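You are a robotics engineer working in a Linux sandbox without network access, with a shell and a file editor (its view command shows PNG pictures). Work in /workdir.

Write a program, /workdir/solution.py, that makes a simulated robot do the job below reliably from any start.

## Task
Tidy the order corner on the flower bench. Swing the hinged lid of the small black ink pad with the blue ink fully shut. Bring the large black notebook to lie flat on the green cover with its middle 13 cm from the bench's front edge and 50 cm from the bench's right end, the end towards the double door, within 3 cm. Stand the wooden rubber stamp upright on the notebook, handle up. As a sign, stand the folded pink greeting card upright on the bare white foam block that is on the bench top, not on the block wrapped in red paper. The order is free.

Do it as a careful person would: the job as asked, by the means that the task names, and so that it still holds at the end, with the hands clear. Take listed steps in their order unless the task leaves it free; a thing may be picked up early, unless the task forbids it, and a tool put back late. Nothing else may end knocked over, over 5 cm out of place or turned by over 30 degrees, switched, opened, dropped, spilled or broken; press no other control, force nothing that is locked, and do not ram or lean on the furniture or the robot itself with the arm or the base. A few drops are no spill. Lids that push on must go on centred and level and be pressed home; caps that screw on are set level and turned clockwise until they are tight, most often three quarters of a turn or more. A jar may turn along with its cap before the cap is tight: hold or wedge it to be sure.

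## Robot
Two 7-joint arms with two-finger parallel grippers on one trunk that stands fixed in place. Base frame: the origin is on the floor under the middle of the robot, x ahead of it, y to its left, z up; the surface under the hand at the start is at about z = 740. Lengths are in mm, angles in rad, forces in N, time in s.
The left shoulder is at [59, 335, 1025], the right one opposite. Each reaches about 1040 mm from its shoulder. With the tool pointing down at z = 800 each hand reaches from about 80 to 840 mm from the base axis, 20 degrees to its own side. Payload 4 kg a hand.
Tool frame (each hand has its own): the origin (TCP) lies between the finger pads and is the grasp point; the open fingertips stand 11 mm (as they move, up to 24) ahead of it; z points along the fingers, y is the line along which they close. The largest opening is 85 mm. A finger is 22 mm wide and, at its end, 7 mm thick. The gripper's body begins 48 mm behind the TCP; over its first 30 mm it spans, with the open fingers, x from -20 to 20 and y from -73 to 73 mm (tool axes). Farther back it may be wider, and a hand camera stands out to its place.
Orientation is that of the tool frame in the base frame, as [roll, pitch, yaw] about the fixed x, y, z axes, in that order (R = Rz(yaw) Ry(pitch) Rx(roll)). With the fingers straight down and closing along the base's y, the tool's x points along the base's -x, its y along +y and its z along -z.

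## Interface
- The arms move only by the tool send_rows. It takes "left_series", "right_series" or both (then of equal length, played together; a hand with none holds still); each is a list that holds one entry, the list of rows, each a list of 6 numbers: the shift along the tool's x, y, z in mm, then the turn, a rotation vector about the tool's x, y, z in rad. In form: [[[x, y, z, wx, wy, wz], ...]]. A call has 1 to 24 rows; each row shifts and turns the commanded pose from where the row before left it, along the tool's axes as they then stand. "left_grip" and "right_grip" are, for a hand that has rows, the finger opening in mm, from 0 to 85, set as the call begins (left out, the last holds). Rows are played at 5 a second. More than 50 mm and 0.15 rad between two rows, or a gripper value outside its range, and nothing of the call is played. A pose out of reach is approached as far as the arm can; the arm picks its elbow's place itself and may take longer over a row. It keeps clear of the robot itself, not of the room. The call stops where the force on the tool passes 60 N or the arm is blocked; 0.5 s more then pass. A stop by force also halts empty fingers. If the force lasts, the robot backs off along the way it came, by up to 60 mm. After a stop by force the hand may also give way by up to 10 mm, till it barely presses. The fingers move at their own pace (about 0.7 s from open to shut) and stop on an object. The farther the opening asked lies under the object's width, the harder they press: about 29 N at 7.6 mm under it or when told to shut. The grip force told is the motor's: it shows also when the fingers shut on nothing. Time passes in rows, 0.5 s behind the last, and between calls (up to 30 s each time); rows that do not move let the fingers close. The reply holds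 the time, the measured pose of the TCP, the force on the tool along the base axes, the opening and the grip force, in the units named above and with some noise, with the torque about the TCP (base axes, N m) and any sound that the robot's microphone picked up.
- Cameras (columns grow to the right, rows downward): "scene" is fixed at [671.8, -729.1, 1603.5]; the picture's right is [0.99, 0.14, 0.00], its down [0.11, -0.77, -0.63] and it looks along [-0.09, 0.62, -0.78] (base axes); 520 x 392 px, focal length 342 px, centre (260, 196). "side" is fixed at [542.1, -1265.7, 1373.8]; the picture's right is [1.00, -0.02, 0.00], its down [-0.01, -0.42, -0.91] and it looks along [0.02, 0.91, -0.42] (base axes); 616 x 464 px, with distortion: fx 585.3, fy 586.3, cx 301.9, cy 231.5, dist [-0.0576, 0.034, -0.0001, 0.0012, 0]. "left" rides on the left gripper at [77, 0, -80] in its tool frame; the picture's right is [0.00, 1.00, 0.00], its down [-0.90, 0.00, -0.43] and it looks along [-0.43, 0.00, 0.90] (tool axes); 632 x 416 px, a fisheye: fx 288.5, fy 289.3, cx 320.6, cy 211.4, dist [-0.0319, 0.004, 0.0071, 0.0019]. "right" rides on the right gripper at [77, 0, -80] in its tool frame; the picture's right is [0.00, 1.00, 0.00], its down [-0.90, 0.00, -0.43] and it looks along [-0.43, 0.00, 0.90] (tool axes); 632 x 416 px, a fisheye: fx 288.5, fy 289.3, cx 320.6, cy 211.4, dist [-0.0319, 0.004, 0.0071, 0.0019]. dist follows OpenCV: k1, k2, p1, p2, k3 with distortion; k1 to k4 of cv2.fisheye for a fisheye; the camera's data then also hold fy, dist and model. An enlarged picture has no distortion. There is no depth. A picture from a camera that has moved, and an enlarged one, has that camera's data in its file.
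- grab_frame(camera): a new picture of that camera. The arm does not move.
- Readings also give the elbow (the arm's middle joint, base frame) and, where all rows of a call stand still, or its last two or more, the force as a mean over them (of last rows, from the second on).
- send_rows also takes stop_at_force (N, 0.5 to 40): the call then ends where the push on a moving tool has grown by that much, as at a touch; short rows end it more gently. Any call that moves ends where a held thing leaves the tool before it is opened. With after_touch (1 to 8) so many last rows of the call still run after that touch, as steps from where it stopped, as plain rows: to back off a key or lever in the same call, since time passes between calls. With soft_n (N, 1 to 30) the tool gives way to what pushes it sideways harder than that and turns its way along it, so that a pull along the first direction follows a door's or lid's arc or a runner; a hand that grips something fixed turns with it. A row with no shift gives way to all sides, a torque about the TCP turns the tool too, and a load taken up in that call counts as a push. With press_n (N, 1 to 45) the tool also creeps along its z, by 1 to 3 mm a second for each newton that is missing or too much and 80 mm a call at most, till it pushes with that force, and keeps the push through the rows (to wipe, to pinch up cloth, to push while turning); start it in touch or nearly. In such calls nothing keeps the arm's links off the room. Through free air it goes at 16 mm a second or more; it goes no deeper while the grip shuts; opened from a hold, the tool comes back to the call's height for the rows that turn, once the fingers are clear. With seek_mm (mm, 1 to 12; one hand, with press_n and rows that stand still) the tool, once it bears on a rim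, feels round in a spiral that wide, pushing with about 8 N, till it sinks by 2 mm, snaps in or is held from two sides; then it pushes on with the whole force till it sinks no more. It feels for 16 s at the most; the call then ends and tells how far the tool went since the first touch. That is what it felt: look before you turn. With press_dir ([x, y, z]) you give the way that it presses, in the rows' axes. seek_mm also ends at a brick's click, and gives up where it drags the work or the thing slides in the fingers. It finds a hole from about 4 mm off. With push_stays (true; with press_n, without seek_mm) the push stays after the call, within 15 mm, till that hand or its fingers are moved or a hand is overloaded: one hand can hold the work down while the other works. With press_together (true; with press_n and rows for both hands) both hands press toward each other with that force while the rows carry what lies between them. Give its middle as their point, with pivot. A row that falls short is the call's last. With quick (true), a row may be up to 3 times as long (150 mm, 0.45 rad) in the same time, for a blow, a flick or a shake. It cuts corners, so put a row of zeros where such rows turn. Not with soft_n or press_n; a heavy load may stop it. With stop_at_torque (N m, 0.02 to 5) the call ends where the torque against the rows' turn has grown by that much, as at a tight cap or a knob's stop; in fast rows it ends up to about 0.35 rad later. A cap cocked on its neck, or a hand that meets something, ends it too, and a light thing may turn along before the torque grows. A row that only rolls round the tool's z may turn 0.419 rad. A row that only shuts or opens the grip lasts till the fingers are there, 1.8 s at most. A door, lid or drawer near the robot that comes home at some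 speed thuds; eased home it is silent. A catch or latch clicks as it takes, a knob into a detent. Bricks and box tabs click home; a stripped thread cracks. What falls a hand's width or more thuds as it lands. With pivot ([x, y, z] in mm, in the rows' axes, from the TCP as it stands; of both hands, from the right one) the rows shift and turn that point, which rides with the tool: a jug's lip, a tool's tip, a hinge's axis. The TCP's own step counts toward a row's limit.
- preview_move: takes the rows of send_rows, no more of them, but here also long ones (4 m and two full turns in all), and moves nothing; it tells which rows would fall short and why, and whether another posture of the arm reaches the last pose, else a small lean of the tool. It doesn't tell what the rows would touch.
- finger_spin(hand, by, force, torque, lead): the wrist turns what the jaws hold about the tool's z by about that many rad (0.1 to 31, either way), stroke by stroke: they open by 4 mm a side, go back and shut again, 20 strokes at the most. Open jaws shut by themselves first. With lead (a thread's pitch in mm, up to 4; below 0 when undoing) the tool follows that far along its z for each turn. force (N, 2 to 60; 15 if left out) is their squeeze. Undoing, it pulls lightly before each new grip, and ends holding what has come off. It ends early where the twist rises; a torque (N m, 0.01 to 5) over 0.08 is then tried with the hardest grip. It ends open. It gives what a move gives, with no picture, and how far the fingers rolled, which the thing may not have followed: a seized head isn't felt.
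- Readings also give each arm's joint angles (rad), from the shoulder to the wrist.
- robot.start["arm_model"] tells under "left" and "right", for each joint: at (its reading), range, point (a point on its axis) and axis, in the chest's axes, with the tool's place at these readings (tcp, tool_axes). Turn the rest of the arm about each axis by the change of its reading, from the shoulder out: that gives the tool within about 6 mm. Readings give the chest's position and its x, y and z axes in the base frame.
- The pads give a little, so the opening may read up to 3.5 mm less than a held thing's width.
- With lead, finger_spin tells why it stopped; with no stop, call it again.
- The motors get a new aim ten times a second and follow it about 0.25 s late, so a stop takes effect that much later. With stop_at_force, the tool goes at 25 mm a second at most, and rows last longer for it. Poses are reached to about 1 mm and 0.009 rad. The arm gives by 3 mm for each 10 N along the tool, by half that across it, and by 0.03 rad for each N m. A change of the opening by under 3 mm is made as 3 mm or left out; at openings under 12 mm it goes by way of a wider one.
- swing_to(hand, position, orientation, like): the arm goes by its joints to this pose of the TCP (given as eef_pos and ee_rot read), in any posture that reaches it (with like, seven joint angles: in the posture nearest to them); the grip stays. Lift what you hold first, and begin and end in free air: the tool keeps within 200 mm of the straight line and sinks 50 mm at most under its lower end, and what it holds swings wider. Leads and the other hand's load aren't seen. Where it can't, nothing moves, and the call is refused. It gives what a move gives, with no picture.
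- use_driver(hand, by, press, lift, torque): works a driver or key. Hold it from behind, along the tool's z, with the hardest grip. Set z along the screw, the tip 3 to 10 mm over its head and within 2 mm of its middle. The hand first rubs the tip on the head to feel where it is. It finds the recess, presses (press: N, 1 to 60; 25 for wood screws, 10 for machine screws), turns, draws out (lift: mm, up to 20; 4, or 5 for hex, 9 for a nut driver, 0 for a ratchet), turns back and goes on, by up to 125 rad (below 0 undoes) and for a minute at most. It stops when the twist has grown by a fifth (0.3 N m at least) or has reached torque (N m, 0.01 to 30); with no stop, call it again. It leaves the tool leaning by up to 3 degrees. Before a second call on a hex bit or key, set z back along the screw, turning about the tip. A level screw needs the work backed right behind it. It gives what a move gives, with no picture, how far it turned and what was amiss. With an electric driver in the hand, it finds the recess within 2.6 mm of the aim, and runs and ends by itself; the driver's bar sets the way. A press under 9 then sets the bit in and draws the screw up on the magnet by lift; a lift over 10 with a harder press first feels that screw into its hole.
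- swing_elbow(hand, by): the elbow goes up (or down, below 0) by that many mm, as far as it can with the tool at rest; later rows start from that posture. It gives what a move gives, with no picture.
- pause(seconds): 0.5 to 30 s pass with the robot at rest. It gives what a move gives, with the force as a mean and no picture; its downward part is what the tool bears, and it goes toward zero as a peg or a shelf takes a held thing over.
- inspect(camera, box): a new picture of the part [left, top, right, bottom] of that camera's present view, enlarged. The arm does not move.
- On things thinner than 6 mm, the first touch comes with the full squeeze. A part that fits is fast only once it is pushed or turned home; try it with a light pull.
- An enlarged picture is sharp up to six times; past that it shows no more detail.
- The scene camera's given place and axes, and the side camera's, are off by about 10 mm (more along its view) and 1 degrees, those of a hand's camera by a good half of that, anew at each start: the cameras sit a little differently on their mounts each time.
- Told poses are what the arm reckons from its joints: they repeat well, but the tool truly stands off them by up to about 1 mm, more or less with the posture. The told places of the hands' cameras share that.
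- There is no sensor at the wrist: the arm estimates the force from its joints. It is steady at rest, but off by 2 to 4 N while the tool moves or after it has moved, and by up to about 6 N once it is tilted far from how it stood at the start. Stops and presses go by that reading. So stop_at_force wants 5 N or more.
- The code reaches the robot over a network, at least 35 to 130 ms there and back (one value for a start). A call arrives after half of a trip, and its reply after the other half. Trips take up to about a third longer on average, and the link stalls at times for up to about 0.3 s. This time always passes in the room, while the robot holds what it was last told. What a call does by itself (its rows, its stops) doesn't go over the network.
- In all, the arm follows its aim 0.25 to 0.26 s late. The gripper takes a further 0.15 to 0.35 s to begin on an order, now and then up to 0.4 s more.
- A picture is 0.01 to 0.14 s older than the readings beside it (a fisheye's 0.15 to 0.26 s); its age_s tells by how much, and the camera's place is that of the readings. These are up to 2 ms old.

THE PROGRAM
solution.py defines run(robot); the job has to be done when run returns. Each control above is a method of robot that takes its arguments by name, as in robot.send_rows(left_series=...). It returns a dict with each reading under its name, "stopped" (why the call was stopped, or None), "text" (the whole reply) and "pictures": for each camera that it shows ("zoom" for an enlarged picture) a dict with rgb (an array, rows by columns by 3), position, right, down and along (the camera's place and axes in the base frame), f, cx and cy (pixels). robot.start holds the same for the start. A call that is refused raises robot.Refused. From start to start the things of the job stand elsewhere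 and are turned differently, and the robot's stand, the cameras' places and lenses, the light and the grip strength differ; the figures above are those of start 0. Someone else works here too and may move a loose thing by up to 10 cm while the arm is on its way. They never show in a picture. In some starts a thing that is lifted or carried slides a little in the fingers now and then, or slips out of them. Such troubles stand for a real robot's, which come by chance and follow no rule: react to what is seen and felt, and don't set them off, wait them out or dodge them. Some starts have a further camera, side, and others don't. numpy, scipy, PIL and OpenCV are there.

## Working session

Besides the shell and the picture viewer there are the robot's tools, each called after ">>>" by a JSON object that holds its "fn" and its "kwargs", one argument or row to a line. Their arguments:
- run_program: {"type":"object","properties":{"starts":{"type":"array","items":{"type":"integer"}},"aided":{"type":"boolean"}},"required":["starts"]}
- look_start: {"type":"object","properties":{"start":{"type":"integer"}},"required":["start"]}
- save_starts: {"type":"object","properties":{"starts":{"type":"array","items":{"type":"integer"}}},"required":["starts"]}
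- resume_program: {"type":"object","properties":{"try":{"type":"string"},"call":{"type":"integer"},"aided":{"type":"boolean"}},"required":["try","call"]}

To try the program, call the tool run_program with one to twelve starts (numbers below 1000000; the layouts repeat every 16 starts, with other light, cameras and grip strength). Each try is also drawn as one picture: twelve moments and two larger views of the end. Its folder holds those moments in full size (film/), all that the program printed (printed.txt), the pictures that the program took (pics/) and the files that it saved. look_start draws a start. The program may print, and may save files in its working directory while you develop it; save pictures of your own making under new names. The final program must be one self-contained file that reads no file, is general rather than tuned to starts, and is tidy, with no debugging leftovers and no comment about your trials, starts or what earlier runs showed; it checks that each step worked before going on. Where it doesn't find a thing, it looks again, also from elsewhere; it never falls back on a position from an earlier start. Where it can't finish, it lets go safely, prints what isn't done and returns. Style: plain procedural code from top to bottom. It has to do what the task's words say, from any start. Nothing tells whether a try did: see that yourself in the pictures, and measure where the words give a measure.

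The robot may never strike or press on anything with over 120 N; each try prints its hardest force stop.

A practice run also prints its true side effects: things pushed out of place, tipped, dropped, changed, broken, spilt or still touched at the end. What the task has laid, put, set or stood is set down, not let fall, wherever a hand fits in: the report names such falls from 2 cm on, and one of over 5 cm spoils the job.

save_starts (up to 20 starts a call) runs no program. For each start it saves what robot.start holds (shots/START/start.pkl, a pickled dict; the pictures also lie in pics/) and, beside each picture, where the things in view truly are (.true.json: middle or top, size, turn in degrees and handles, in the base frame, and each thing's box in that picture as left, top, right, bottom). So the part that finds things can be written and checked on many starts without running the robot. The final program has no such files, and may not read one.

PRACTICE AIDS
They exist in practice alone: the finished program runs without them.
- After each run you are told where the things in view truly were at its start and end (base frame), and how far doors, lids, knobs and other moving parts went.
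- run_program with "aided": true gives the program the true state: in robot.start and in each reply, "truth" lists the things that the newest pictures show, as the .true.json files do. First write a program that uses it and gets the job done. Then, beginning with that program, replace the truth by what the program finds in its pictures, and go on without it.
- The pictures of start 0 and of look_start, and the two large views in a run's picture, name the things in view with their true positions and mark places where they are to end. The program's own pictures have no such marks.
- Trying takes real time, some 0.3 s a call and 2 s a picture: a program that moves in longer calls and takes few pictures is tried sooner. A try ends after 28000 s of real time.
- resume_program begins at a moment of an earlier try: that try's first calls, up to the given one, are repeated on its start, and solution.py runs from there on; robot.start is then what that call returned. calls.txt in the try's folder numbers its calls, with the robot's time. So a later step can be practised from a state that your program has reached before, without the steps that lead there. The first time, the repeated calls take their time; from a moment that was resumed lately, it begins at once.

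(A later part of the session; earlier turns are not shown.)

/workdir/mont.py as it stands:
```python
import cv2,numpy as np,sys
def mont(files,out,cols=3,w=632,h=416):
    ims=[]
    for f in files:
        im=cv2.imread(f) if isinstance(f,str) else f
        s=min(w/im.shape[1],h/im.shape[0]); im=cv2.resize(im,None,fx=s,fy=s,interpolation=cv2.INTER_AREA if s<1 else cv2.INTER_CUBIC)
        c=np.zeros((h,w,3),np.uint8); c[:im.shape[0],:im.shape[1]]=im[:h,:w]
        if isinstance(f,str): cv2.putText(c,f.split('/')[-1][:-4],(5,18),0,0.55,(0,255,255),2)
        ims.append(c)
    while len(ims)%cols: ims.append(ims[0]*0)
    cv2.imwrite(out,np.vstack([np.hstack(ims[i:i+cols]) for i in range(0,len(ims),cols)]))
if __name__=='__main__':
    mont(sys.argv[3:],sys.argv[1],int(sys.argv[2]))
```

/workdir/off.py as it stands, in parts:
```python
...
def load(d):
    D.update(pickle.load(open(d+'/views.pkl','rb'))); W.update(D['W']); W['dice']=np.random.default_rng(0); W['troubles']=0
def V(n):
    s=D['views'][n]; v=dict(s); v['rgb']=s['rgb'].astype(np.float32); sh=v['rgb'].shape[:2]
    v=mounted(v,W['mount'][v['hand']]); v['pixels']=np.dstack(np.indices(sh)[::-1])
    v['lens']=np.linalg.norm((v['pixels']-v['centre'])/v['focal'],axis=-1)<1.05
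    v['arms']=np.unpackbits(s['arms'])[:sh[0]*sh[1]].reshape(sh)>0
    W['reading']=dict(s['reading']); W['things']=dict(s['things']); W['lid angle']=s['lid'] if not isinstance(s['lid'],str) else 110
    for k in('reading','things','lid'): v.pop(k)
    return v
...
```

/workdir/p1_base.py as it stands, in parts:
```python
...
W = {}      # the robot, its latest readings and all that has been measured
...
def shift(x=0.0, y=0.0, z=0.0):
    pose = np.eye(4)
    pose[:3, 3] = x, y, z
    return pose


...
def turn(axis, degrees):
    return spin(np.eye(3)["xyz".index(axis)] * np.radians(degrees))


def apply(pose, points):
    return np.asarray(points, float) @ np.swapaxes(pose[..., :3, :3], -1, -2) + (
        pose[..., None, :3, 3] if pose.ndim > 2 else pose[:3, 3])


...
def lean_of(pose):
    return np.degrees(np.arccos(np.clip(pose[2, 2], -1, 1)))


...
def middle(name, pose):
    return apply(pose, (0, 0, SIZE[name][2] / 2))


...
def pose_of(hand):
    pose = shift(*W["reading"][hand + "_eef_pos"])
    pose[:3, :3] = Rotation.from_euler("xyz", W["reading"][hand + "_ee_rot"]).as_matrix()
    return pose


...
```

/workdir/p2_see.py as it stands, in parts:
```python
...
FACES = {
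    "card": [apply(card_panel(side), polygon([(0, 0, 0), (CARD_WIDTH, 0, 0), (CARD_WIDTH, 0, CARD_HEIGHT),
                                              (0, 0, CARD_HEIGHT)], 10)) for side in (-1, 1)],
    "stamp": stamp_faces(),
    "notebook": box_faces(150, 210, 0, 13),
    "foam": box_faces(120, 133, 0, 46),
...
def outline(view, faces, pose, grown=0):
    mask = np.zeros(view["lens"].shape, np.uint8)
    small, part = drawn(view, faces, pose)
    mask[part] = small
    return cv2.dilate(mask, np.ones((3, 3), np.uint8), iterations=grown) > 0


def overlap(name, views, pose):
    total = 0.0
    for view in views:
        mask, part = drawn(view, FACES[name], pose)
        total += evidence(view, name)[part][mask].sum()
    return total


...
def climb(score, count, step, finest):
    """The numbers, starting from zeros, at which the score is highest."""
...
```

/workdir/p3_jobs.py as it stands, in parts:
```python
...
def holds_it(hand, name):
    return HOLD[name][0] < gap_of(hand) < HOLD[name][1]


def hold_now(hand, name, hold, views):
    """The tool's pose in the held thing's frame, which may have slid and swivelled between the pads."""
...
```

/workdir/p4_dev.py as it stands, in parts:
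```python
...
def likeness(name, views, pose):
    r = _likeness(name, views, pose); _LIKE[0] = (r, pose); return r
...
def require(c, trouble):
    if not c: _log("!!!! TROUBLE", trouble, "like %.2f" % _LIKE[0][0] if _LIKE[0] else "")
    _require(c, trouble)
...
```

```bash
cd /workdir && grep -n "" runs/014_start112/trace.txt | sed -n '/PRACTICE DROP stamp/,$p' | cut -c1-220 | head -90
```

```text
216: 404.4 #229 PRACTICE DROP stamp
217: 406.2 #230      TRUE stamp [614.0, -417.0, 779.0, -19.0, 0.0] 
218: 406.2 #230    send_rows right 4 {'right_grip': 40.0} [614.4, -417.0, 813.4] F [1.7, -1.1, -1.5] gap 40.5  
219: 407.8 #231      TRUE stamp [597.0, -464.0, 756.0, -19.0, 89.0] 
220: 407.8 #231    send_rows right 5 {} [567.9, -458.6, 813.8] F [-0.7, 0.2, -1.0] gap 40.5  
221: 409.2 #232    send_rows right 4 {} [568.9, -458.6, 853.8] F [0.6, -0.1, -2.8] gap 40.5  
222: 411.2 #233    send_rows right 4 {'right_grip': 0.0} [568.9, -458.6, 853.8] F [0.7, 0.0, -2.8] gap 0.0  
223: 411.2 #233 attempt stand_stamp -> None [5.4s]
224: 415.1 #235    send_rows right 11 {} [569.5, -458.6, 934.2] F [0.5, -0.6, -0.6] gap 0.0  
225: 416.3 #236    send_rows right 3 {} [569.2, -458.7, 938.8] F [1.3, -0.7, -0.7] gap 0.0  
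226: 416.3 #236 attempt withdraw -> None 
227: 421.9 #239 travel left to [517.8, -25.9, 976.4] q [0.5, 0.73, -0.34, 1.06, 0.22, 1.39, -0.8] cost 3.3 of 170 
228: 421.9 #240 still_there notebook [79] True [1.0] (518.3 -25.5 740.0 h142 l0) 
229: 425.8 #242 travel right to [590.0, -423.3, 1005.5] q [-0.0, 0.43, -0.06, 1.54, 0.48, 1.02, 1.82] cost 3.2 of 163 
230: 425.8 #243 still_there stamp [80] False [0.0] (639.0 -508.2 758.4 h-22 l1) 
231: 438.4 #246 travel right to [589.7, -591.9, 1006.3] q [-0.77, 0.76, -0.21, 0.97, -0.28, 1.47, -1.44] cost 3.2 of 163 
232: 438.4 #247 detect stamp [80, 81] rests1 0.63 (593.3 -462.0 740.0 h84 l0) 
233: 438.4 #247 detect stamp [80, 81] rests2 0.99 (610.5 -428.1 755.2 h-18 l89) [4.5s]
234: 450.3 #250 travel left to [518.3, 295.9, 1022.8] q [-0.74, 0.64, -0.54, 1.5, -0.54, 1.36, -1.12] cost 1.1 of 54 
235: 450.3 #250 plan_transfer right stamp 32 ways [1.7s]
236: 454.0 #251    send_rows right 4 {'right_grip': 60.0} [589.7, -591.9, 1006.3] F [2.0, 0.8, -0.6] gap 60.5  
237: 457.0 #253 travel right to [569.3, -556.2, 940.1] q [-0.96, 0.98, -0.38, 1.05, -0.47, 1.52, -1.1] cost 4.3 of 32 
238: 457.0 #253 get_ready stamp right hold [ 0.  8. 71.] z [-0.   -0.64 -0.77] x [-0.   -0.77  0.64] goal (518.3 -25.5 753.0 h32 l0) [2.1s]
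239: 457.0 #254 still_there stamp [82] True [0.95] (610.5 -428.7 753.1 h-18 l86) 
240: 462.7 #255    send_rows right 24 {'stop_at_force': 8} [567.2, -553.6, 824.2] F [1.3, 0.8, 3.6] gap 60.5  
241: 463.7 #256    send_rows right 2 {'stop_at_force': 8} [567.2, -553.7, 824.7] F [1.3, 0.9, 3.5] gap 60.5  
242: 463.7 #257 still_there stamp [83] True [0.96] (610.5 -427.6 753.3 h-18 l87) 
243: 466.3 #258    send_rows right 9 {'stop_at_force': 8} [576.2, -532.7, 802.7] F [2.4, 0.4, 2.6] gap 60.5  
244: 466.3 #259 still_there stamp [84] True [0.97] (610.5 -426.1 753.6 h-18 l88) 
245: 468.8 #260    send_rows right 8 {'stop_at_force': 8} [581.5, -512.2, 783.0] F [2.2, -0.8, 0.7] gap 60.5  
246: 468.8 #261 still_there stamp [85] True [0.99] (613.1 -420.3 755.5 h-20 l92) 
247: 471.6 #262    send_rows right 9 {'stop_at_force': 8} [588.6, -489.0, 764.5] F [1.2, -2.3, 6.3] gap 60.8  
248: 471.6 #263 still_there stamp [86] False [0.0] (613.1 -420.3 755.5 h-20 l92) 
249: 471.6 #263 !!!! TROUBLE the stamp is not where it was like 0.99
250: 471.6 #263 attempt stand_stamp -> None [10.4s]
251: 474.7 #264    send_rows right 10 {} [561.7, -544.8, 810.8] F [1.8, 0.8, 2.2] gap 60.5  
252: 476.9 #265    send_rows right 8 {} [561.4, -546.0, 947.0] F [1.8, -0.4, 1.7] gap 60.5  
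253: 476.9 #265 attempt withdraw -> None 
254: 487.5 #268 travel left to [389.9, 330.2, 1090.1] q [-0.31, 0.06, -0.32, 1.66, 0.02, 1.43, 1.56] cost 1.1 of 27 
255: 492.5 #271 travel right to [390.1, -399.8, 1090.0] q [-0.62, 0.08, -0.44, 1.64, 0.03, 1.43, -1.4] cost 1.1 of 34 
256: 497.8 #274 travel left to [518.4, -25.4, 976.5] q [0.5, 0.73, -0.35, 1.05, 0.23, 1.4, 2.34] cost 3.3 of 155 
257: 497.8 #275 still_there notebook [87] True [1.0] (517.3 -25.5 740.0 h142 l0) 
258: 501.6 #277 travel right to [552.0, -540.9, 962.8] q [-0.78, 0.64, -0.24, 1.34, -0.31, 1.22, -1.39] cost 3.4 of 182 
259: 501.6 #278 still_there stamp [88] True [0.99] (612.6 -424.1 751.1 h-19 l91) 
260: 514.2 #281 travel left to [517.4, 296.4, 1023.0] q [-0.53, 0.58, -0.18, 1.52, -0.7, 1.47, -0.97] cost 1.1 of 54 
261: 514.2 #281 plan_transfer right stamp 35 ways [1.7s]
262: 517.3 #282    send_rows right 4 {'right_grip': 60.0} [552.0, -541.0, 962.7] F [0.9, -0.9, 1.2] gap 60.5  
263: 519.9 #284 travel right to [582.3, -514.9, 940.6] q [-0.52, 0.71, 0.03, 1.23, -0.39, 1.31, -1.23] cost 5.2 of 35 
264: 519.9 #284 get_ready stamp right hold [ 0. 12. 65.] z [-0.   -0.94 -0.34] x [ 0.   -0.34  0.94] goal (517.3 -25.5 753.0 h51 l0) [2.0s]
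265: 519.9 #285 still_there stamp [89] True [0.99] (611.7 -425.3 753.1 h-18 l95) 
266: 525.7 #286    send_rows right 24 {'stop_at_force': 8} [585.7, -525.1, 836.1] F [1.9, 0.3, 0.9] gap 60.5  
267: 525.7 #287 still_there stamp [90] True [0.97] (611.7 -423.2 749.9 h-19 l89) 
268: 528.4 #288    send_rows right 9 {'stop_at_force': 8} [587.8, -503.2, 814.5] F [0.9, 0.9, -1.2] gap 60.5  
269: 528.4 #289 still_there stamp [91] True [0.96] (611.7 -422.7 750.1 h-19 l89) 
270: 530.9 #290    send_rows right 8 {'stop_at_force': 8} [589.6, -493.7, 789.2] F [0.7, -1.4, 0.1] gap 60.5  
271: 530.9 #291 still_there stamp [92] True [0.97] (611.7 -423.7 751.5 h-19 l90) 
272: 533.3 #292    send_rows right 8 {'stop_at_force': 8} [590.9, -485.6, 763.6] F [1.0, -0.5, 1.1] gap 60.5  
273: 533.3 #293 still_there stamp [93] True [0.97] (611.7 -422.7 751.9 h-19 l91) 
274: 535.5 #294      TRUE stamp [598.0, -464.0, 756.0, -17.0, 89.0] 
275: 535.5 #294    send_rows right 4 {'right_grip': 0.0} [591.9, -486.3, 767.0] F [0.6, 0.8, 4.1] gap 31.5  
276: 537.5 #295      TRUE stamp [597.0, -464.0, 777.0, -17.0, 89.0] 
277: 537.5 #295    send_rows right 7 {} [591.0, -485.9, 788.4] F [0.6, -0.3, -0.1] gap 31.5  
278: 537.5 #297 hold_now stamp [94, 95] 0.86 (614.0 -423.8 774.1 h-20 l91) slid [ 0.5 -2.3 -0.5] 1.3deg 
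279: 540.6 #298      TRUE stamp [587.0, -408.0, 789.0, -9.0, 79.0] 
280: 540.6 #298    send_rows right 9 {} [582.2, -428.7, 804.2] F [1.5, -1.0, -1.1] gap 31.5  
281: 540.6 #300 hold_now stamp [96, 97] 0.84 (596.8 -383.4 813.1 h-15 l92) slid [ 14.5  -0.5 -25.5] 10.8deg 
282: 546.1 #301      TRUE lid [580.0, -221.0, 760.0, 0.0, 0.0] 
283: 546.1 #301      TRUE stamp [567.0, -296.0, 796.0, 12.0, 60.0] 
284: 546.1 #301      TRUE pad [581.0, -222.0, 747.0, -12.0, 0.0] 
285: 546.1 #301    send_rows right 21 {} [564.9, -308.8, 817.0] F [0.7, 0.1, 2.3] gap 31.5  
286: 546.1 #303 hold_now stamp [98, 99] 0.89 (568.3 -263.3 800.7 h5 l64) slid [0.  0.2 2.5] 1.1deg 
287: 551.3 #304      TRUE lid [583.0, -192.0, 760.0, 0.0, 0.0] 
288: 551.3 #304      TRUE stamp [547.0, -170.0, 808.0, 35.0, 27.0] 
289: 551.3 #304      TRUE pad [584.0, -192.0, 747.0, -27.0, 0.0] 
290: 551.3 #304    send_rows right 19 {} [543.6, -171.3, 832.6] F [0.4, 0.4, -2.7] gap 31.5  
291: 551.3 #306 hold_now stamp [100, 101] 0.79 (546.0 -150.0 776.3 h31 l28) slid [-8.   2.7 16. ] 4.5deg 
292: 556.6 #307      TRUE stamp [518.0, -28.0, 809.0, 53.0, 6.0] 
293: 556.6 #307    send_rows right 21 {} [510.8, -19.4, 831.6] F [0.8, 0.5, -3.6] gap 31.5  
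294: 556.6 #309 hold_now stamp [102, 103] 0.90 (516.7 -25.5 772.7 h51 l1) slid [ 1.  -0.3  0.5] 1.2deg 
295: 556.6 #309 still_there notebook [102, 103] True [0.98, 0.83] (518.8 -26.0 740.0 h142 l0) 
296: 559.0 #310      TRUE stamp [519.0, -28.0, 799.0, 53.0, 6.0] 
297: 559.0 #310    send_rows right 5 {'stop_at_force': 6} [512.0, -19.8, 820.9] F [1.6, 1.3, -2.2] gap 31.5  
298: 559.0 #312 hold_now stamp [104, 105] 0.91 (518.1 -25.7 762.2 h51 l0) slid [-0.   0.  -0.5] 0.0deg 
299: 561.0 #313      TRUE stamp [519.0, -28.0, 795.0, 53.0, 6.0] 
300: 561.0 #313    send_rows right 7 {'stop_at_force': 6} [512.0, -19.5, 816.4] F [1.3, 1.0, -1.6] gap 31.5 STOP stopped in row 5 (right hand): the force on the tool changed ['stopped in row 5 (right hand): the force on 
301: 562.8 #314      TRUE stamp [517.0, -31.0, 792.0, 54.0, 0.0] 
302: 562.8 #314    send_rows right 4 {'right_grip': 64.0} [512.0, -19.4, 816.5] F [1.3, 1.1, -2.2] gap 64.5  
303: 565.7 #315    send_rows right 11 {} [451.3, 29.9, 834.4] F [0.8, 4.1, -2.3] gap 64.5  
304: 568.3 #316    send_rows right 8 {} [452.4, 30.3, 965.5] F [1.8, 0.5, -3.0] gap 64.5  
305: 568.3 #316 attempt stand_stamp -> False [6.6s]
```

```bash
cd /workdir && grep -n "" runs/014_start115/trace.txt | sed -n '/PRACTICE DROP stamp/,$p' | cut -c1-200 | head -90
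```

```text
189: 358.7 #209 PRACTICE DROP stamp
190: 360.5 #210      TRUE stamp [679.0, -438.0, 779.0, 147.0, 0.0] 
191: 360.5 #210    send_rows right 4 {'right_grip': 40.0} [680.7, -436.1, 839.0] F [3.0, 1.1, -1.0] gap 40.5  
192: 362.1 #211    send_rows right 5 {} [737.4, -411.9, 838.7] F [2.2, -0.4, 0.1] gap 40.5  
193: 363.5 #212    send_rows right 4 {} [738.0, -411.7, 878.8] F [1.7, 0.2, 0.0] gap 40.5  
194: 365.5 #213    send_rows right 4 {'right_grip': 0.0} [738.0, -411.7, 878.8] F [1.6, 0.2, 0.1] gap 0.0  
195: 365.5 #213 attempt stand_stamp -> None [5.2s]
196: 369.3 #215    send_rows right 11 {} [737.7, -411.5, 958.9] F [1.5, 1.3, -1.0] gap 0.0  
197: 370.5 #216    send_rows right 3 {} [737.7, -411.4, 958.8] F [1.6, 1.4, -1.1] gap 0.0  
198: 370.5 #216 attempt withdraw -> None 
199: 375.6 #219 travel left to [563.7, -75.6, 976.4] q [0.86, 0.94, 0.62, 0.67, -0.49, 1.63, -1.53] cost 3.4 of 142 
200: 375.6 #220 still_there notebook [73] True [0.98] (563.9 -74.9 740.0 h118 l0) 
201: 379.5 #222 travel right to [639.3, -544.1, 1006.3] q [-0.55, 0.78, 0.06, 0.91, -0.48, 1.49, -1.46] cost 3.2 of 157 
202: 379.5 #223 still_there stamp [74] True [0.91] (673.1 -448.0 758.4 h-39 l2) 
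203: 384.9 #226 travel left to [564.0, 246.8, 1022.9] q [-0.01, 0.66, 0.5, 1.43, -1.04, 1.67, -0.88] cost 1.2 of 51 
204: 384.9 #226 plan_transfer right stamp 123 ways [3.7s]
205: 390.8 #227    send_rows right 4 {'right_grip': 60.0} [639.2, -544.2, 1006.2] F [2.6, 1.6, -0.9] gap 60.0  
206: 395.5 #229 travel right to [674.5, -451.4, 939.5] q [-0.25, 0.87, -0.11, 0.86, 0.06, 1.43, -0.52] cost 3.0 of 123 
207: 395.5 #229 get_ready stamp right hold [ 0.  0. 54.] z [-0.  0. -1.] x [ 1. -0. -0.] goal (563.9 -74.9 753.0 h-29 l0) [4.1s]
208: 395.5 #230 still_there stamp [75] True [0.91] (680.6 -441.0 758.4 h-37 l2) 
209: 398.6 #231    send_rows right 11 {'stop_at_force': 8} [682.5, -444.5, 896.8] F [0.3, 0.2, -0.1] gap 60.0  
210: 398.6 #232 still_there stamp [76] True [0.88] (682.6 -443.0 758.4 h-36 l2) 
211: 401.0 #233    send_rows right 8 {'stop_at_force': 8} [683.6, -444.3, 867.6] F [0.9, -0.4, 0.3] gap 60.0  
212: 401.0 #234 still_there stamp [77] True [0.84] (682.6 -443.0 758.4 h-35 l2) 
213: 403.4 #235    send_rows right 8 {'stop_at_force': 8} [684.5, -445.3, 840.5] F [1.6, 0.9, -1.0] gap 60.0  
214: 403.4 #236 still_there stamp [78] True [0.79] (685.1 -445.0 758.4 h-35 l2) 
215: 405.8 #237    send_rows right 8 {'stop_at_force': 8} [685.3, -446.0, 812.3] F [0.2, 1.1, 1.3] gap 60.0  
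216: 405.8 #238 still_there stamp [79] False [0.72] (685.1 -445.0 758.4 h-35 l2) 
217: 405.8 #238 !!!! TROUBLE the stamp is not where it was like 0.74
218: 405.8 #238 attempt stand_stamp -> None [5.6s]
219: 408.6 #239    send_rows right 10 {} [686.8, -448.7, 891.9] F [0.6, 0.9, -2.5] gap 60.0  
220: 409.9 #240    send_rows right 4 {} [686.4, -447.7, 939.4] F [2.0, 1.0, 0.4] gap 60.0  
221: 409.9 #240 attempt withdraw -> None 
222: 415.9 #243 travel left to [390.2, 329.4, 1090.2] q [-0.12, 0.05, -0.12, 1.67, 0.01, 1.42, -0.01] cost 1.1 of 27 
223: 421.0 #246 travel right to [390.1, -399.9, 1090.1] q [-0.39, 0.07, -0.19, 1.64, 0.01, 1.43, 0.2] cost 1.1 of 34 
224: 430.9 #249 travel left to [515.2, 9.1, 955.3] q [0.35, 0.45, -0.19, 1.7, -0.22, 0.64, -2.45] cost 3.6 of 147 
225: 430.9 #250 still_there notebook [80] True [0.98] (563.9 -75.9 740.0 h118 l0) 
226: 437.1 #252 travel right to [571.0, -512.0, 985.9] q [-0.82, 0.46, -0.24, 1.67, -0.61, 0.84, 1.51] cost 3.2 of 173 
227: 437.1 #253 still_there stamp [81] True [0.94] (675.0 -440.1 758.4 h-29 l2) 
228: 444.5 #256 travel left to [480.7, 234.9, 1022.6] q [-0.5, 0.35, -0.19, 1.92, -0.91, 1.16, -1.0] cost 1.1 of 50 
229: 444.5 #256 plan_transfer right stamp 122 ways [3.5s]
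230: 449.4 #257    send_rows right 4 {'right_grip': 60.0} [571.0, -511.9, 985.8] F [3.4, 1.3, -0.7] gap 60.0  
231: 454.6 #260 travel right to [677.1, -443.2, 939.4] q [-0.3, 0.9, -0.31, 0.84, 0.22, 1.46, 2.18] cost 3.0 of 122 
232: 454.6 #260 get_ready stamp right hold [ 0.  0. 54.] z [ 0. -0. -1.] x [-0.87  0.5  -0.  ] goal (563.9 -75.9 753.0 h-19 l0) [4.0s]
233: 454.6 #261 still_there stamp [82] True [0.88] (676.6 -431.5 758.4 h-39 l2) 
234: 457.6 #262    send_rows right 11 {'stop_at_force': 8} [678.2, -434.7, 897.0] F [1.1, 1.1, -0.4] gap 60.0  
235: 457.6 #263 still_there stamp [83] True [0.85] (677.2 -430.0 758.4 h-42 l2) 
236: 460.0 #264    send_rows right 8 {'stop_at_force': 8} [678.1, -432.8, 867.1] F [1.5, 0.7, -1.0] gap 60.0  
237: 460.0 #265 still_there stamp [84] True [0.81] (676.7 -428.5 758.4 h-42 l2) 
238: 462.4 #266    send_rows right 8 {'stop_at_force': 8} [677.0, -430.5, 840.3] F [1.8, -1.1, -0.1] gap 60.0  
239: 462.4 #267 still_there stamp [85] True [0.77] (677.7 -428.5 758.4 h-43 l2) 
240: 464.8 #268    send_rows right 8 {'stop_at_force': 8} [678.1, -429.8, 813.1] F [1.6, 0.8, -0.1] gap 60.0  
241: 464.8 #269 still_there stamp [86] False [0.7] (677.7 -428.5 758.4 h-43 l2) 
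242: 464.8 #269 !!!! TROUBLE the stamp is not where it was like 0.70
243: 464.8 #269 attempt stand_stamp -> None [5.5s]
244: 467.8 #270    send_rows right 11 {} [679.0, -432.1, 893.1] F [0.8, 0.6, 0.5] gap 60.0  
245: 469.2 #271    send_rows right 4 {} [679.2, -430.9, 939.2] F [2.8, -1.1, 0.5] gap 60.0  
246: 469.2 #271 attempt withdraw -> None 
247: 476.4 #273 travel left to [389.6, 330.0, 1090.1] q [-0.22, 0.05, -0.23, 1.67, 0.01, 1.42, 0.78] cost 1.1 of 27 
248: 481.3 #276 travel right to [390.3, -400.2, 1090.0] q [-0.26, 0.07, -0.04, 1.65, 0.0, 1.43, 2.57] cost 1.1 of 34 
249: 487.7 #279 travel left to [563.8, -76.2, 976.7] q [0.62, 0.92, -0.2, 0.64, 0.16, 1.59, 1.88] cost 3.4 of 142 
250: 487.7 #280 still_there notebook [87] True [0.99] (563.4 -75.9 740.0 h118 l0) 
251: 494.8 #282 travel right to [545.9, -429.4, 985.8] q [-0.2, 0.19, 0.14, 2.07, -0.64, 0.37, 0.87] cost 3.2 of 148 
252: 494.8 #283 still_there stamp [88] True [0.92] (671.5 -436.1 758.4 h-28 l2) 
253: 506.4 #286 travel left to [562.9, 245.7, 1022.9] q [-0.41, 0.64, -0.19, 1.42, -0.74, 1.41, -1.08] cost 1.1 of 50 
254: 506.4 #286 plan_transfer right stamp 123 ways [2.8s]
255: 510.6 #287    send_rows right 4 {'right_grip': 60.0} [546.0, -429.6, 985.6] F [-0.8, -0.6, -0.4] gap 60.0  
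256: 516.5 #290 travel right to [673.0, -439.2, 939.2] q [-0.11, 0.85, 0.19, 0.89, -0.17, 1.43, 0.3] cost 3.0 of 123 
257: 516.5 #290 get_ready stamp right hold [ 0.  0. 54.] z [-0. -0. -1.] x [ 0.87  0.5  -0.  ] goal (563.4 -75.9 753.0 h-18 l0) [3.2s]
258: 516.5 #291 still_there stamp [89] True [0.93] (683.5 -438.1 758.4 h-27 l2) 
259: 519.5 #292    send_rows right 11 {'stop_at_force': 8} [686.2, -440.6, 897.8] F [2.7, -0.3, 1.1] gap 60.0  
260: 519.5 #293 still_there stamp [90] True [0.88] (684.0 -438.1 758.4 h-30 l2) 
261: 522.1 #294    send_rows right 9 {'stop_at_force': 8} [686.2, -441.0, 867.0] F [1.1, -1.0, -0.4] gap 60.0  
262: 522.1 #295 still_there stamp [91] True [0.87] (685.0 -439.1 758.4 h-30 l2) 
263: 524.5 #296    send_rows right 8 {'stop_at_force': 8} [686.1, -441.0, 841.0] F [1.6, 0.2, -1.8] gap 60.0  
264: 524.5 #297 still_there stamp [92] True [0.83] (684.5 -439.1 758.4 h-30 l2) 
265: 526.9 #298    send_rows right 8 {'stop_at_force': 8} [685.1, -440.6, 811.9] F [1.6, -0.2, -0.1] gap 60.0  
266: 526.9 #299 still_there stamp [93] True [0.76] (683.5 -439.1 758.4 h-30 l2) 
267: 529.1 #300      TRUE stamp [678.0, -440.0, 780.0, 146.0, 3.0] 
268: 529.1 #300    send_rows right 4 {'right_grip': 0.0} [685.2, -440.6, 812.5] F [1.8, -1.7, 0.0] gap 31.5  
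269: 530.3 #301    send_rows right 3 {} [685.4, -440.6, 813.7] F [2.6, -0.5, -0.8] gap 31.5  
270: 530.3 #303 hold_now stamp [94, 95] 0.94 (675.1 -439.2 740.7 h-35 l1) slid [-8.5  0.5 19. ] 4.7deg 
271: 535.2 #304      TRUE stamp [643.0, -326.0, 822.0, 151.0, 3.0] 
272: 535.2 #304    send_rows right 19 {} [650.6, -325.8, 855.4] F [0.3, -0.4, -1.2] gap 31.5  
273: 535.2 #306 hold_now stamp [96, 97] 0.87 (642.4 -325.1 784.1 h-31 l1) slid [-0.  0. -2.] 1.7deg 
274: 540.2 #307      TRUE stamp [604.0, -201.0, 819.0, 157.0, 2.0] 
275: 540.2 #307    send_rows right 19 {} [611.1, -199.7, 852.6] F [2.1, -0.2, -1.4] gap 31.5  
276: 540.2 #309 hold_now stamp [98, 99] 0.88 (602.2 -200.2 783.7 h-24 l1) slid [ 2.  -0.8 -2. ] 2.1deg 
277: 545.3 #310      TRUE stamp [564.0, -76.0, 808.0, 163.0, 3.0] 
278: 545.3 #310    send_rows right 20 {} [570.5, -74.7, 841.4] F [1.3, 0.3, -1.3] gap 31.5  
```

```bash
cd /workdir && python3 off.py runs/014_start112 v/a.png stamp:86 stamp:94 stamp:95 stamp:96 stamp:97 stamp:99
```

```text
stamp:86 0.0
stamp:94 0.0
stamp:95 0.85
stamp:96 0.24
stamp:97 0.83
stamp:99 0.87
```

View /workdir/v/a.png

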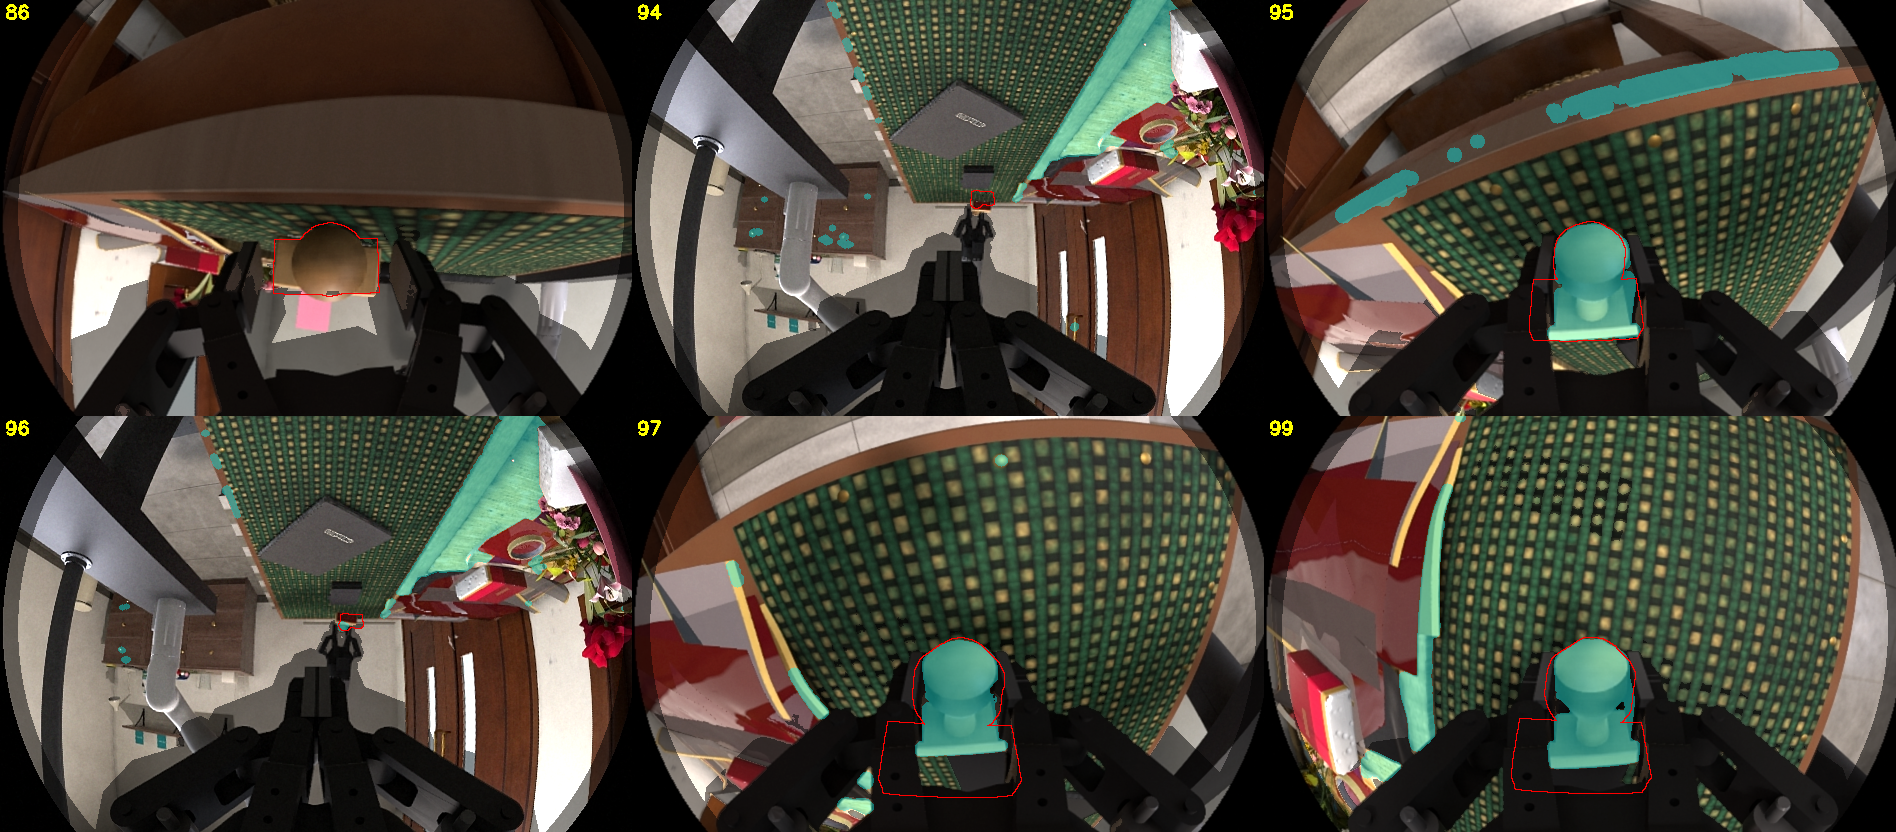

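```bash
cd /workdir && cat > t_hold.py <<'EOF'
# replay of hold_now on logged aided runs: error of the held thing's middle against the truth
import sys,re,glob,os
from multiprocessing import Pool
exec(open('/workdir/off.py').read().split("if __name__")[0])
if len(sys.argv)>2: exec(open(sys.argv[2]).read())
N={"card":"greeting card","stamp":"rubber stamp"}
def one(d):
    out=[]
    try: load(d)
    except Exception as e: return out
    hold=None
    for l in open(d+'/trace.txt'):
        m=re.search(r'get_ready (card|stamp) (left|right)',l)
        if m: hand=m[2]; hold=None
        m=re.search(r'hold_now (\w+) \[(\d+), (\d+)\]',l)
        if not m: continue
        name,a,b=m[1],int(m[2]),int(m[3])
        if hold is None:
            if a==0 or 'hand' not in dir(): continue
            V(a-1); tool=pose_of(hand); hold=np.linalg.inv(D['views'][a]['things'][name])@tool; k=0
        vs=[V(a),V(b)]; k+=1
        tr=[t for v in (a,b) for t in D['views'][v]['reading'].get('truth',[]) or [] if t['name']==N[name]]
        prior=pose_of(hand)@np.linalg.inv(hold)
        try: hold=hold_now(hand,name,hold,vs); ok=1
        except RuntimeError as e: ok=0
        if tr:
            c=np.array(tr[-1]['centre']); P=W['things'][name]
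            out.append((d[5:],name,a,k,ok,middle(name,P)-c,middle(name,prior)-c,lean_of(P)-(tr[-1].get('tilt') or 0)))
    return out
if __name__=='__main__':
    ds=[d for r in sys.argv[1].split(',') for d in sorted(glob.glob('runs/%s_*'%r)) if os.path.exists(d+'/views.pkl')]
    with Pool(os.cpu_count()) as p: R=[x for o in p.map(one,ds,1) for x in o]
    for name in N:
        r=[x for x in R if x[1]==name]; e=np.array([x[5] for x in r]); n=np.linalg.norm(e,axis=1); t=np.array([x[7] for x in r])
        print(name,len(r),'fails',sum(1-x[4] for x in r),'mean',e.mean(0).round(1),'rms',np.sqrt((e**2).mean(0)).round(1),'p90 %.1f max %.1f'%(np.percentile(n,90),n.max()),'lean rms %.1f'%np.sqrt((t**2).mean()))
        for x in sorted(r,key=lambda x:-np.linalg.norm(x[5]))[:8]: print('   ',x[0],x[2],'k',x[3],'ok',x[4],x[5].round(0),'prior',x[6].round(0),'lean %.0f'%x[7])
EOF
nproc; ls runs | cut -d_ -f1 | uniq -c | tr '\n' ' '; python3 - <<'EOF'
import pickle
D=pickle.load(open('runs/014_start112/views.pkl','rb'))
for t in D['views'][97]['reading']['truth']: print({k:v for k,v in t.items() if k!='box'})
EOF
time OMP_NUM_THREADS=1 python3 t_hold.py 009,011,012,013,014
```

```text
2
      1 002       1 003       1 004       2 005       1 006       4 007       6 008      10 009      12 010       1 011       1 012       6 013       8 014 {'name': 'ink pad lid', 'centre': [579.0, -260.0, 760.0], 'moves': 'turns', 'axis': [0.0, 1.0, 0.0], 'pivot': [617.0, -260.0, 754.0], 'now': -0.0, 'shut_open': [0.0, 150.0]}
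{'name': 'notebook', 'centre': [517.0, -24.0, 746.0], 'size': [155.0, 210.0, 13.0], 'yaw': -38.0, 'tilt': 0, 'foot_top_z': [740.0, 753.0]}
{'name': 'green bench cover', 'top': [512.0, -74.0, 740.0], 'size': [892.0, 240.0], 'yaw': -90.0}
{'name': 'rubber stamp', 'centre': [587.0, -408.0, 789.0], 'size': [62.0, 32.0, 78.0], 'yaw': -9.0, 'tilt': 79, 'foot_top_z': [763.0, 815.0]}
{'name': 'greeting card', 'centre': [849.0, 269.0, 860.0], 'size': [105.0, 56.0, 148.0], 'yaw': 137.0, 'tilt': 0, 'foot_top_z': [786.0, 934.0], 'handles': [[867.0, 289.0, 926.0]]}
{'name': 'foam block', 'centre': [860.0, 276.0, 763.0], 'size': [120.0, 133.0, 46.0], 'yaw': -54.0, 'tilt': 0, 'foot_top_z': [740.0, 786.0]}
{'name': 'ink pad', 'centre': [580.0, -260.0, 747.0], 'size': [72.0, 110.0, 14.0], 'yaw': 0.0, 'tilt': 0, 'foot_top_z': [740.0, 754.0]}
{'name': 'gold wrapping sheet', 'centre': [787.0, -373.0, 747.0], 'corners': [[874.0, -448.0, 740.0], [860.0, -284.0, 740.0], [699.0, -301.0, 750.0], [715.0, -462.0, 740.0]], 'top_z': 752.0, 'own_corners': [[699.0, -301.0, 750.0], [715.0, -462.0, 740.0], [874.0, -448.0, 740.0], [860.0, -284.0, 740.0]], 'lies_open': 1.0}
{'name': 'small grey offcut', 'centre': [840.0, -443.0, 747.0], 'corners': [[862.0, -554.0, 741.0], [860.0, -393.0, 753.0], [817.0, -378.0, 754.0], [862.0, -554.0, 741.0]], 'top_z': 754.0, 'own_corners': [[817.0, -378.0, 754.0], [821.0, -446.0, 745.0], [862.0, -554.0, 741.0], [860.0, -393.0, 753.0]], 'lies_open': 1.0}
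{'name': 'gold-edged maroon offcut', 'centre': [929.0, -402.0, 749.0], 'corners': [[1087.0, -419.0, 751.0], [779.0, -263.0, 748.0], [755.0, -430.0, 747.0], [1094.0, -496.0, 742.0]], 'top_z': 755.0, 'own_corners': [[779.0, -263.0, 748.0], [755.0, -430.0, 747.0], [1094.0, -496.0, 742.0], [1087.0, -419.0, 751.0]], 'lies_open': 1.0}
{'name': 'black paper offcut', 'centre': [807.0, -197.0, 744.0], 'corners': [[875.0, -279.0, 741.0], [869.0, -115.0, 740.0], [733.0, -140.0, 756.0], [750.0, -255.0, 751.0]], 'top_z': 756.0, 'own_corners': [[733.0, -140.0, 756.0], [750.0, -255.0, 751.0], [875.0, -279.0, 741.0], [869.0, -115.0, 740.0]], 'lies_open': 1.0}
{'name': 'long grey sheet', 'centre': [908.0, -458.0, 744.0], 'corners': [[1090.0, -416.0, 747.0], [754.0, -352.0, 753.0], [726.0, -499.0, 740.0], [1062.0, -564.0, 738.0]], 'top_z': 754.0, 'own_corners': [[754.0, -352.0, 753.0], [726.0, -499.0, 740.0], [1062.0, -564.0, 738.0], [1090.0, -416.0, 747.0]], 'lies_open': 1.0}
{'name': 'square maroon offcut', 'centre': [906.0, -345.0, 750.0], 'corners': [[981.0, -351.0, 752.0], [897.0, -271.0, 741.0], [832.0, -324.0, 750.0], [915.0, -434.0, 751.0]], 'top_z': 756.0, 'own_corners': [[897.0, -271.0, 741.0], [832.0, -324.0, 750.0], [915.0, -434.0, 751.0], [981.0, -351.0, 752.0]], 'lies_open': 1.0}
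{'name': 'short maroon offcut', 'centre': [836.0, -209.0, 742.0], 'corners': [[891.0, -284.0, 741.0], [878.0, -115.0, 740.0], [795.0, -181.0, 742.0], [780.0, -256.0, 748.0]], 'top_z': 748.0, 'own_corners': [[795.0, -181.0, 742.0], [780.0, -256.0, 748.0], [891.0, -284.0, 741.0], [878.0, -115.0, 740.0]], 'lies_open': 1.0}
{'name': 'long gold-edged maroon sheet', 'centre': [967.0, -369.0, 746.0], 'corners': [[1210.0, -478.0, 740.0], [1215.0, -269.0, 750.0], [723.0, -261.0, 752.0], [721.0, -470.0, 740.0]], 'top_z': 753.0, 'own_corners': [[723.0, -261.0, 752.0], [721.0, -470.0, 740.0], [1210.0, -478.0, 740.0], [1215.0, -269.0, 750.0]], 'lies_open': 1.0}
{'name': 'foam crumb', 'centre': [814.0, 349.0, 741.0], 'size': [4.0, 4.0, 3.0], 'yaw': -40.0, 'tilt': 0, 'foot_top_z': [740.0, 743.0]}
card 144 fails 0 mean [1.8 6.2 1.8] rms [9.6 8.9 5.7] p90 15.5 max 17.9 lean rms 0.7
    009_start16 31 k 2 ok 1 [12. 13.  5.] prior [10. 12.  1.] lean -1
    009_start17 29 k 1 ok 1 [-15.  -5.   6.] prior [-16.  -3.   1.] lean 1
    009_start17 33 k 3 ok 1 [-9. 14. -4.] prior [-10.  12.   3.] lean 0
    009_start13 31 k 2 ok 1 [14. -4.  7.] prior [15. -4.  5.] lean 1
    009_start7 31 k 2 ok 1 [-15.   4.   2.] prior [-15.   5.   3.] lean 0
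    009_start7 35 k 4 ok 1 [-8. 13.  3.] prior [-7. 13.  2.] lean -0
    014_start106 29 k 1 ok 1 [16. -0.  1.] prior [15.  1. -0.] lean 1
    009_start14 33 k 3 ok 1 [15.  3.  2.] prior [14.  3.  2.] lean -0
stamp 126 fails 0 mean [-0.8 -0.3  2.3] rms [2.3 3.9 7.9] p90 5.2 max 58.4 lean rms 3.4
    014_start112 100 k 4 ok 1 [-19.  14.  54.] prior [-15.  13.  41.] lean -8
    014_start112 94 k 1 ok 1 [ -7. -30.  34.] prior [ 2.  4. -1.] lean 15
    014_start112 98 k 3 ok 1 [-7. -7. 45.] prior [-7. -5. 38.] lean 1
    014_start112 96 k 2 ok 1 [ -6. -21.  34.] prior [ -6. -24.  39.] lean 10
    011_start101 59 k 2 ok 1 [2. 5. 8.] prior [ 8. 14. 34.] lean -6
    011_start101 61 k 3 ok 1 [-1.  3.  7.] prior [-1.  3.  9.] lean -5
    011_start101 63 k 4 ok 1 [-1.  3.  6.] prior [-0.  4.  7.] lean -8
    013_start107 170 k 1 ok 1 [-4.  3. -3.] prior [-2.  2.  0.] lean 1
real	0m37.963s
user	1m10.701s
sys	0m2.703s
```

```bash
cd /workdir && python3 - <<'EOF'
s=open('t_hold.py').read()
s=s.replace("middle(name,P)-c,middle(name,prior)-c,","apply(P,C[name])-c,apply(prior,C[name])-c,")
s=s.replace('N={"card"','C={"card":(-13.3,0,74),"stamp":(0,0,39)}\nN={"card"')
s=s.replace("        if tr:\n","        if tr and name=='card' and os.environ.get('LOC'): print(apply(np.linalg.inv(W['things'][name]),tr[-1]['centre']).round(0))\n        if tr:\n")
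s=s.replace("[:8]","[:5]")
open('t_hold.py','w').write(s)
EOF
LOC=1 OMP_NUM_THREADS=1 python3 t_hold.py 009 | awk 'NR%6==1' | head -8
```

```text
[ 7. 10. 70.]
[10. 12. 72.]
[ 9. 12. 71.]
[ 8.  9. 67.]
[10. 11. 69.]
[ 9. 12. 74.]
[10. 12. 72.]
    009_start17 33 k 3 ok 1 [-5. 26. -4.] prior [-6. 25.  3.] lean 0
```

```bash
cd /workdir && sed -i 's/(-13.3,0,74)/(9.5,11.3,74)/' t_hold.py && cat > hv_a.py <<'EOF'
def hold_now(hand, name, hold, views):
    require(holds_it(hand, name), f"the {name} is not in the fingers")
    tool = pose_of(hand)
    W["things"][name] = expected = tool @ np.linalg.inv(hold)
    areas = [max(1500, outline(view, FACES[name], expected).sum()) for view in views]

    def placed(p):
        return tool @ shift(p[0], p[1] / 3, p[2]) @ turn("y", p[3]) @ turn("z", p[4] / 2) @ np.linalg.inv(hold)

    def score(p):
        x, y, z = tool[:3, :3] @ (p[0], 0, p[2])
        unlikely = np.linalg.norm([x, y, max(z, 0)]) / 120 + np.linalg.norm(p) / 400
        return sum(overlap(name, [view], placed(p)) / area for view, area in zip(views, areas)) - unlikely

    pose = placed(climb(score, 5, 4.0, 0.5))
    require(likeness(name, views, pose) > 0.6, f"the {name} is not seen in the fingers")
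    W["things"][name] = pose
    return np.linalg.inv(pose) @ tool
EOF
export OMP_NUM_THREADS=1; python3 t_hold.py 009,011,012,013,014; python3 t_hold.py 009,011,012,013,014 hv_a.py
```

```text
card 144 fails 0 mean [-1.2 -0.8  2.2] rms [1.8 1.9 3. ] p90 5.7 max 7.9 lean rms 0.7
    014_start111 48 k 1 ok 1 [-3. -5.  5.] prior [-2. -2. -1.] lean 1
    009_start13 31 k 2 ok 1 [0. 2. 7.] prior [1. 1. 5.] lean 1
    014_start111 52 k 3 ok 1 [-4. -3.  5.] prior [-4. -3.  5.] lean -1
    009_start12 29 k 1 ok 1 [ 1. -2.  7.] prior [ 1.  1. -0.] lean 1
    009_start16 31 k 2 ok 1 [3. 1. 6.] prior [ 1. -0.  2.] lean -1
stamp 126 fails 0 mean [-0.8 -0.3  2.3] rms [2.3 3.9 7.9] p90 5.2 max 58.4 lean rms 3.4
    014_start112 100 k 4 ok 1 [-19.  14.  54.] prior [-15.  13.  41.] lean -8
    014_start112 94 k 1 ok 1 [ -7. -30.  34.] prior [ 2.  4. -1.] lean 15
    014_start112 98 k 3 ok 1 [-7. -7. 45.] prior [-7. -5. 38.] lean 1
    014_start112 96 k 2 ok 1 [ -6. -21.  34.] prior [ -6. -24.  39.] lean 10
    011_start101 59 k 2 ok 1 [2. 5. 8.] prior [ 8. 14. 34.] lean -6
card 144 fails 0 mean [-1.  -0.6  1.1] rms [1.8 1.8 2. ] p90 4.7 max 10.1 lean rms 0.8
    009_start16 31 k 2 ok 1 [8. 3. 5.] prior [3. 1. 2.] lean -3
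    009_start12 31 k 2 ok 1 [-0. -2.  7.] prior [ 1. -1.  8.] lean -1
    014_start103 48 k 1 ok 1 [ 1.  3. -6.] prior [  1.   5. -11.] lean 0
    014_start113 48 k 2 ok 1 [-1. -6.  1.] prior [-1. -6.  1.] lean 0
    014_start113 50 k 3 ok 1 [-5. -3.  1.] prior [-4. -3.  4.] lean -1
stamp 126 fails 0 mean [ 0.4 -0.1 -0.4] rms [1.4 1.7 2.8] p90 5.1 max 14.5 lean rms 2.0
    011_start101 59 k 2 ok 1 [ 5.  8. 11.] prior [ 8. 14. 34.] lean 0
    011_start101 63 k 4 ok 1 [ 2.  3. 14.] prior [ 2.  3. 14.] lean -2
    011_start101 61 k 3 ok 1 [ 2.  3. 14.] prior [ 1.  6. 14.] lean -1
    014_start113 83 k 1 ok 1 [-1. -7. -2.] prior [-3. -9. -1.] lean -3
    014_start115 94 k 1 ok 1 [ 4. -0.  5.] prior [ 6.  0. 19.] lean 3
```

```bash
cd /workdir && export OMP_NUM_THREADS=1; sed -e 's|np.linalg.norm(\[x, y, max(z, 0)\]) / 120 + np.linalg.norm(p) / 400|max(z, 0) / 80 + np.linalg.norm(p) / 350|' hv_a.py > hv_b.py; python3 t_hold.py 009,011,012,013,014 hv_b.py;  sed -e 's/max(1500/max(800/' hv_b.py > hv_c.py; python3 t_hold.py 009,011,012,013,014 hv_c.py
```

```text
card 144 fails 0 mean [-0.9 -0.5  0.4] rms [1.6 1.7 1.5] p90 4.1 max 11.0 lean rms 0.8
    014_start103 48 k 1 ok 1 [  2.   4. -10.] prior [  1.   5. -11.] lean 1
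    013_start101 52 k 5 ok 1 [-4. -4.  1.] prior [-4. -4.  1.] lean -1
    014_start111 33 k 3 ok 1 [-1. -5.  1.] prior [-2. -4.  1.] lean 1
    013_start101 50 k 4 ok 1 [-4. -3.  1.] prior [-2. -1.  1.] lean -1
    013_start111 64 k 1 ok 1 [-2. -4.  2.] prior [-1. -5.  1.] lean -0
stamp 126 fails 0 mean [ 0.2  0.  -0.7] rms [1.2 1.6 2.5] p90 4.4 max 11.7 lean rms 2.3
    011_start101 61 k 3 ok 1 [-0.  3. 11.] prior [ 0.  3. 11.] lean -6
    011_start101 59 k 2 ok 1 [ 3.  5. 10.] prior [ 8. 13. 34.] lean -1
    011_start101 63 k 4 ok 1 [ 0.  3. 11.] prior [ 0.  4. 11.] lean -7
    014_start103 92 k 2 ok 1 [-1.  1. -6.] prior [-1.  1. -5.] lean 1
    014_start103 94 k 3 ok 1 [ 1. -1. -6.] prior [ 1. -1. -6.] lean 2
card 144 fails 0 mean [-0.9 -0.5  0.4] rms [1.6 1.7 1.5] p90 4.1 max 11.0 lean rms 0.8
    014_start103 48 k 1 ok 1 [  2.   4. -10.] prior [  1.   5. -11.] lean 1
    013_start101 52 k 5 ok 1 [-4. -4.  1.] prior [-4. -4.  1.] lean -1
    014_start111 33 k 3 ok 1 [-1. -5.  1.] prior [-2. -4.  1.] lean 1
    013_start101 50 k 4 ok 1 [-4. -3.  1.] prior [-2. -1.  1.] lean -1
    013_start111 64 k 1 ok 1 [-2. -4.  2.] prior [-1. -5.  1.] lean -0
stamp 126 fails 0 mean [-0.  -0.1 -0.7] rms [1.3 1.8 2.2] p90 4.8 max 9.3 lean rms 2.3
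    011_start101 59 k 2 ok 1 [2. 5. 8.] prior [ 8. 14. 34.] lean -6
    014_start112 94 k 1 ok 1 [ 3.  5. -4.] prior [ 2.  4. -1.] lean 2
    011_start101 61 k 3 ok 1 [-1.  3.  7.] prior [-1.  3.  9.] lean -5
    014_start112 96 k 2 ok 1 [ 3.  4. -5.] prior [ 2.  4. -5.] lean 2
    014_start112 98 k 3 ok 1 [ 3.  2. -6.] prior [ 5.  1. -8.] lean 3
```

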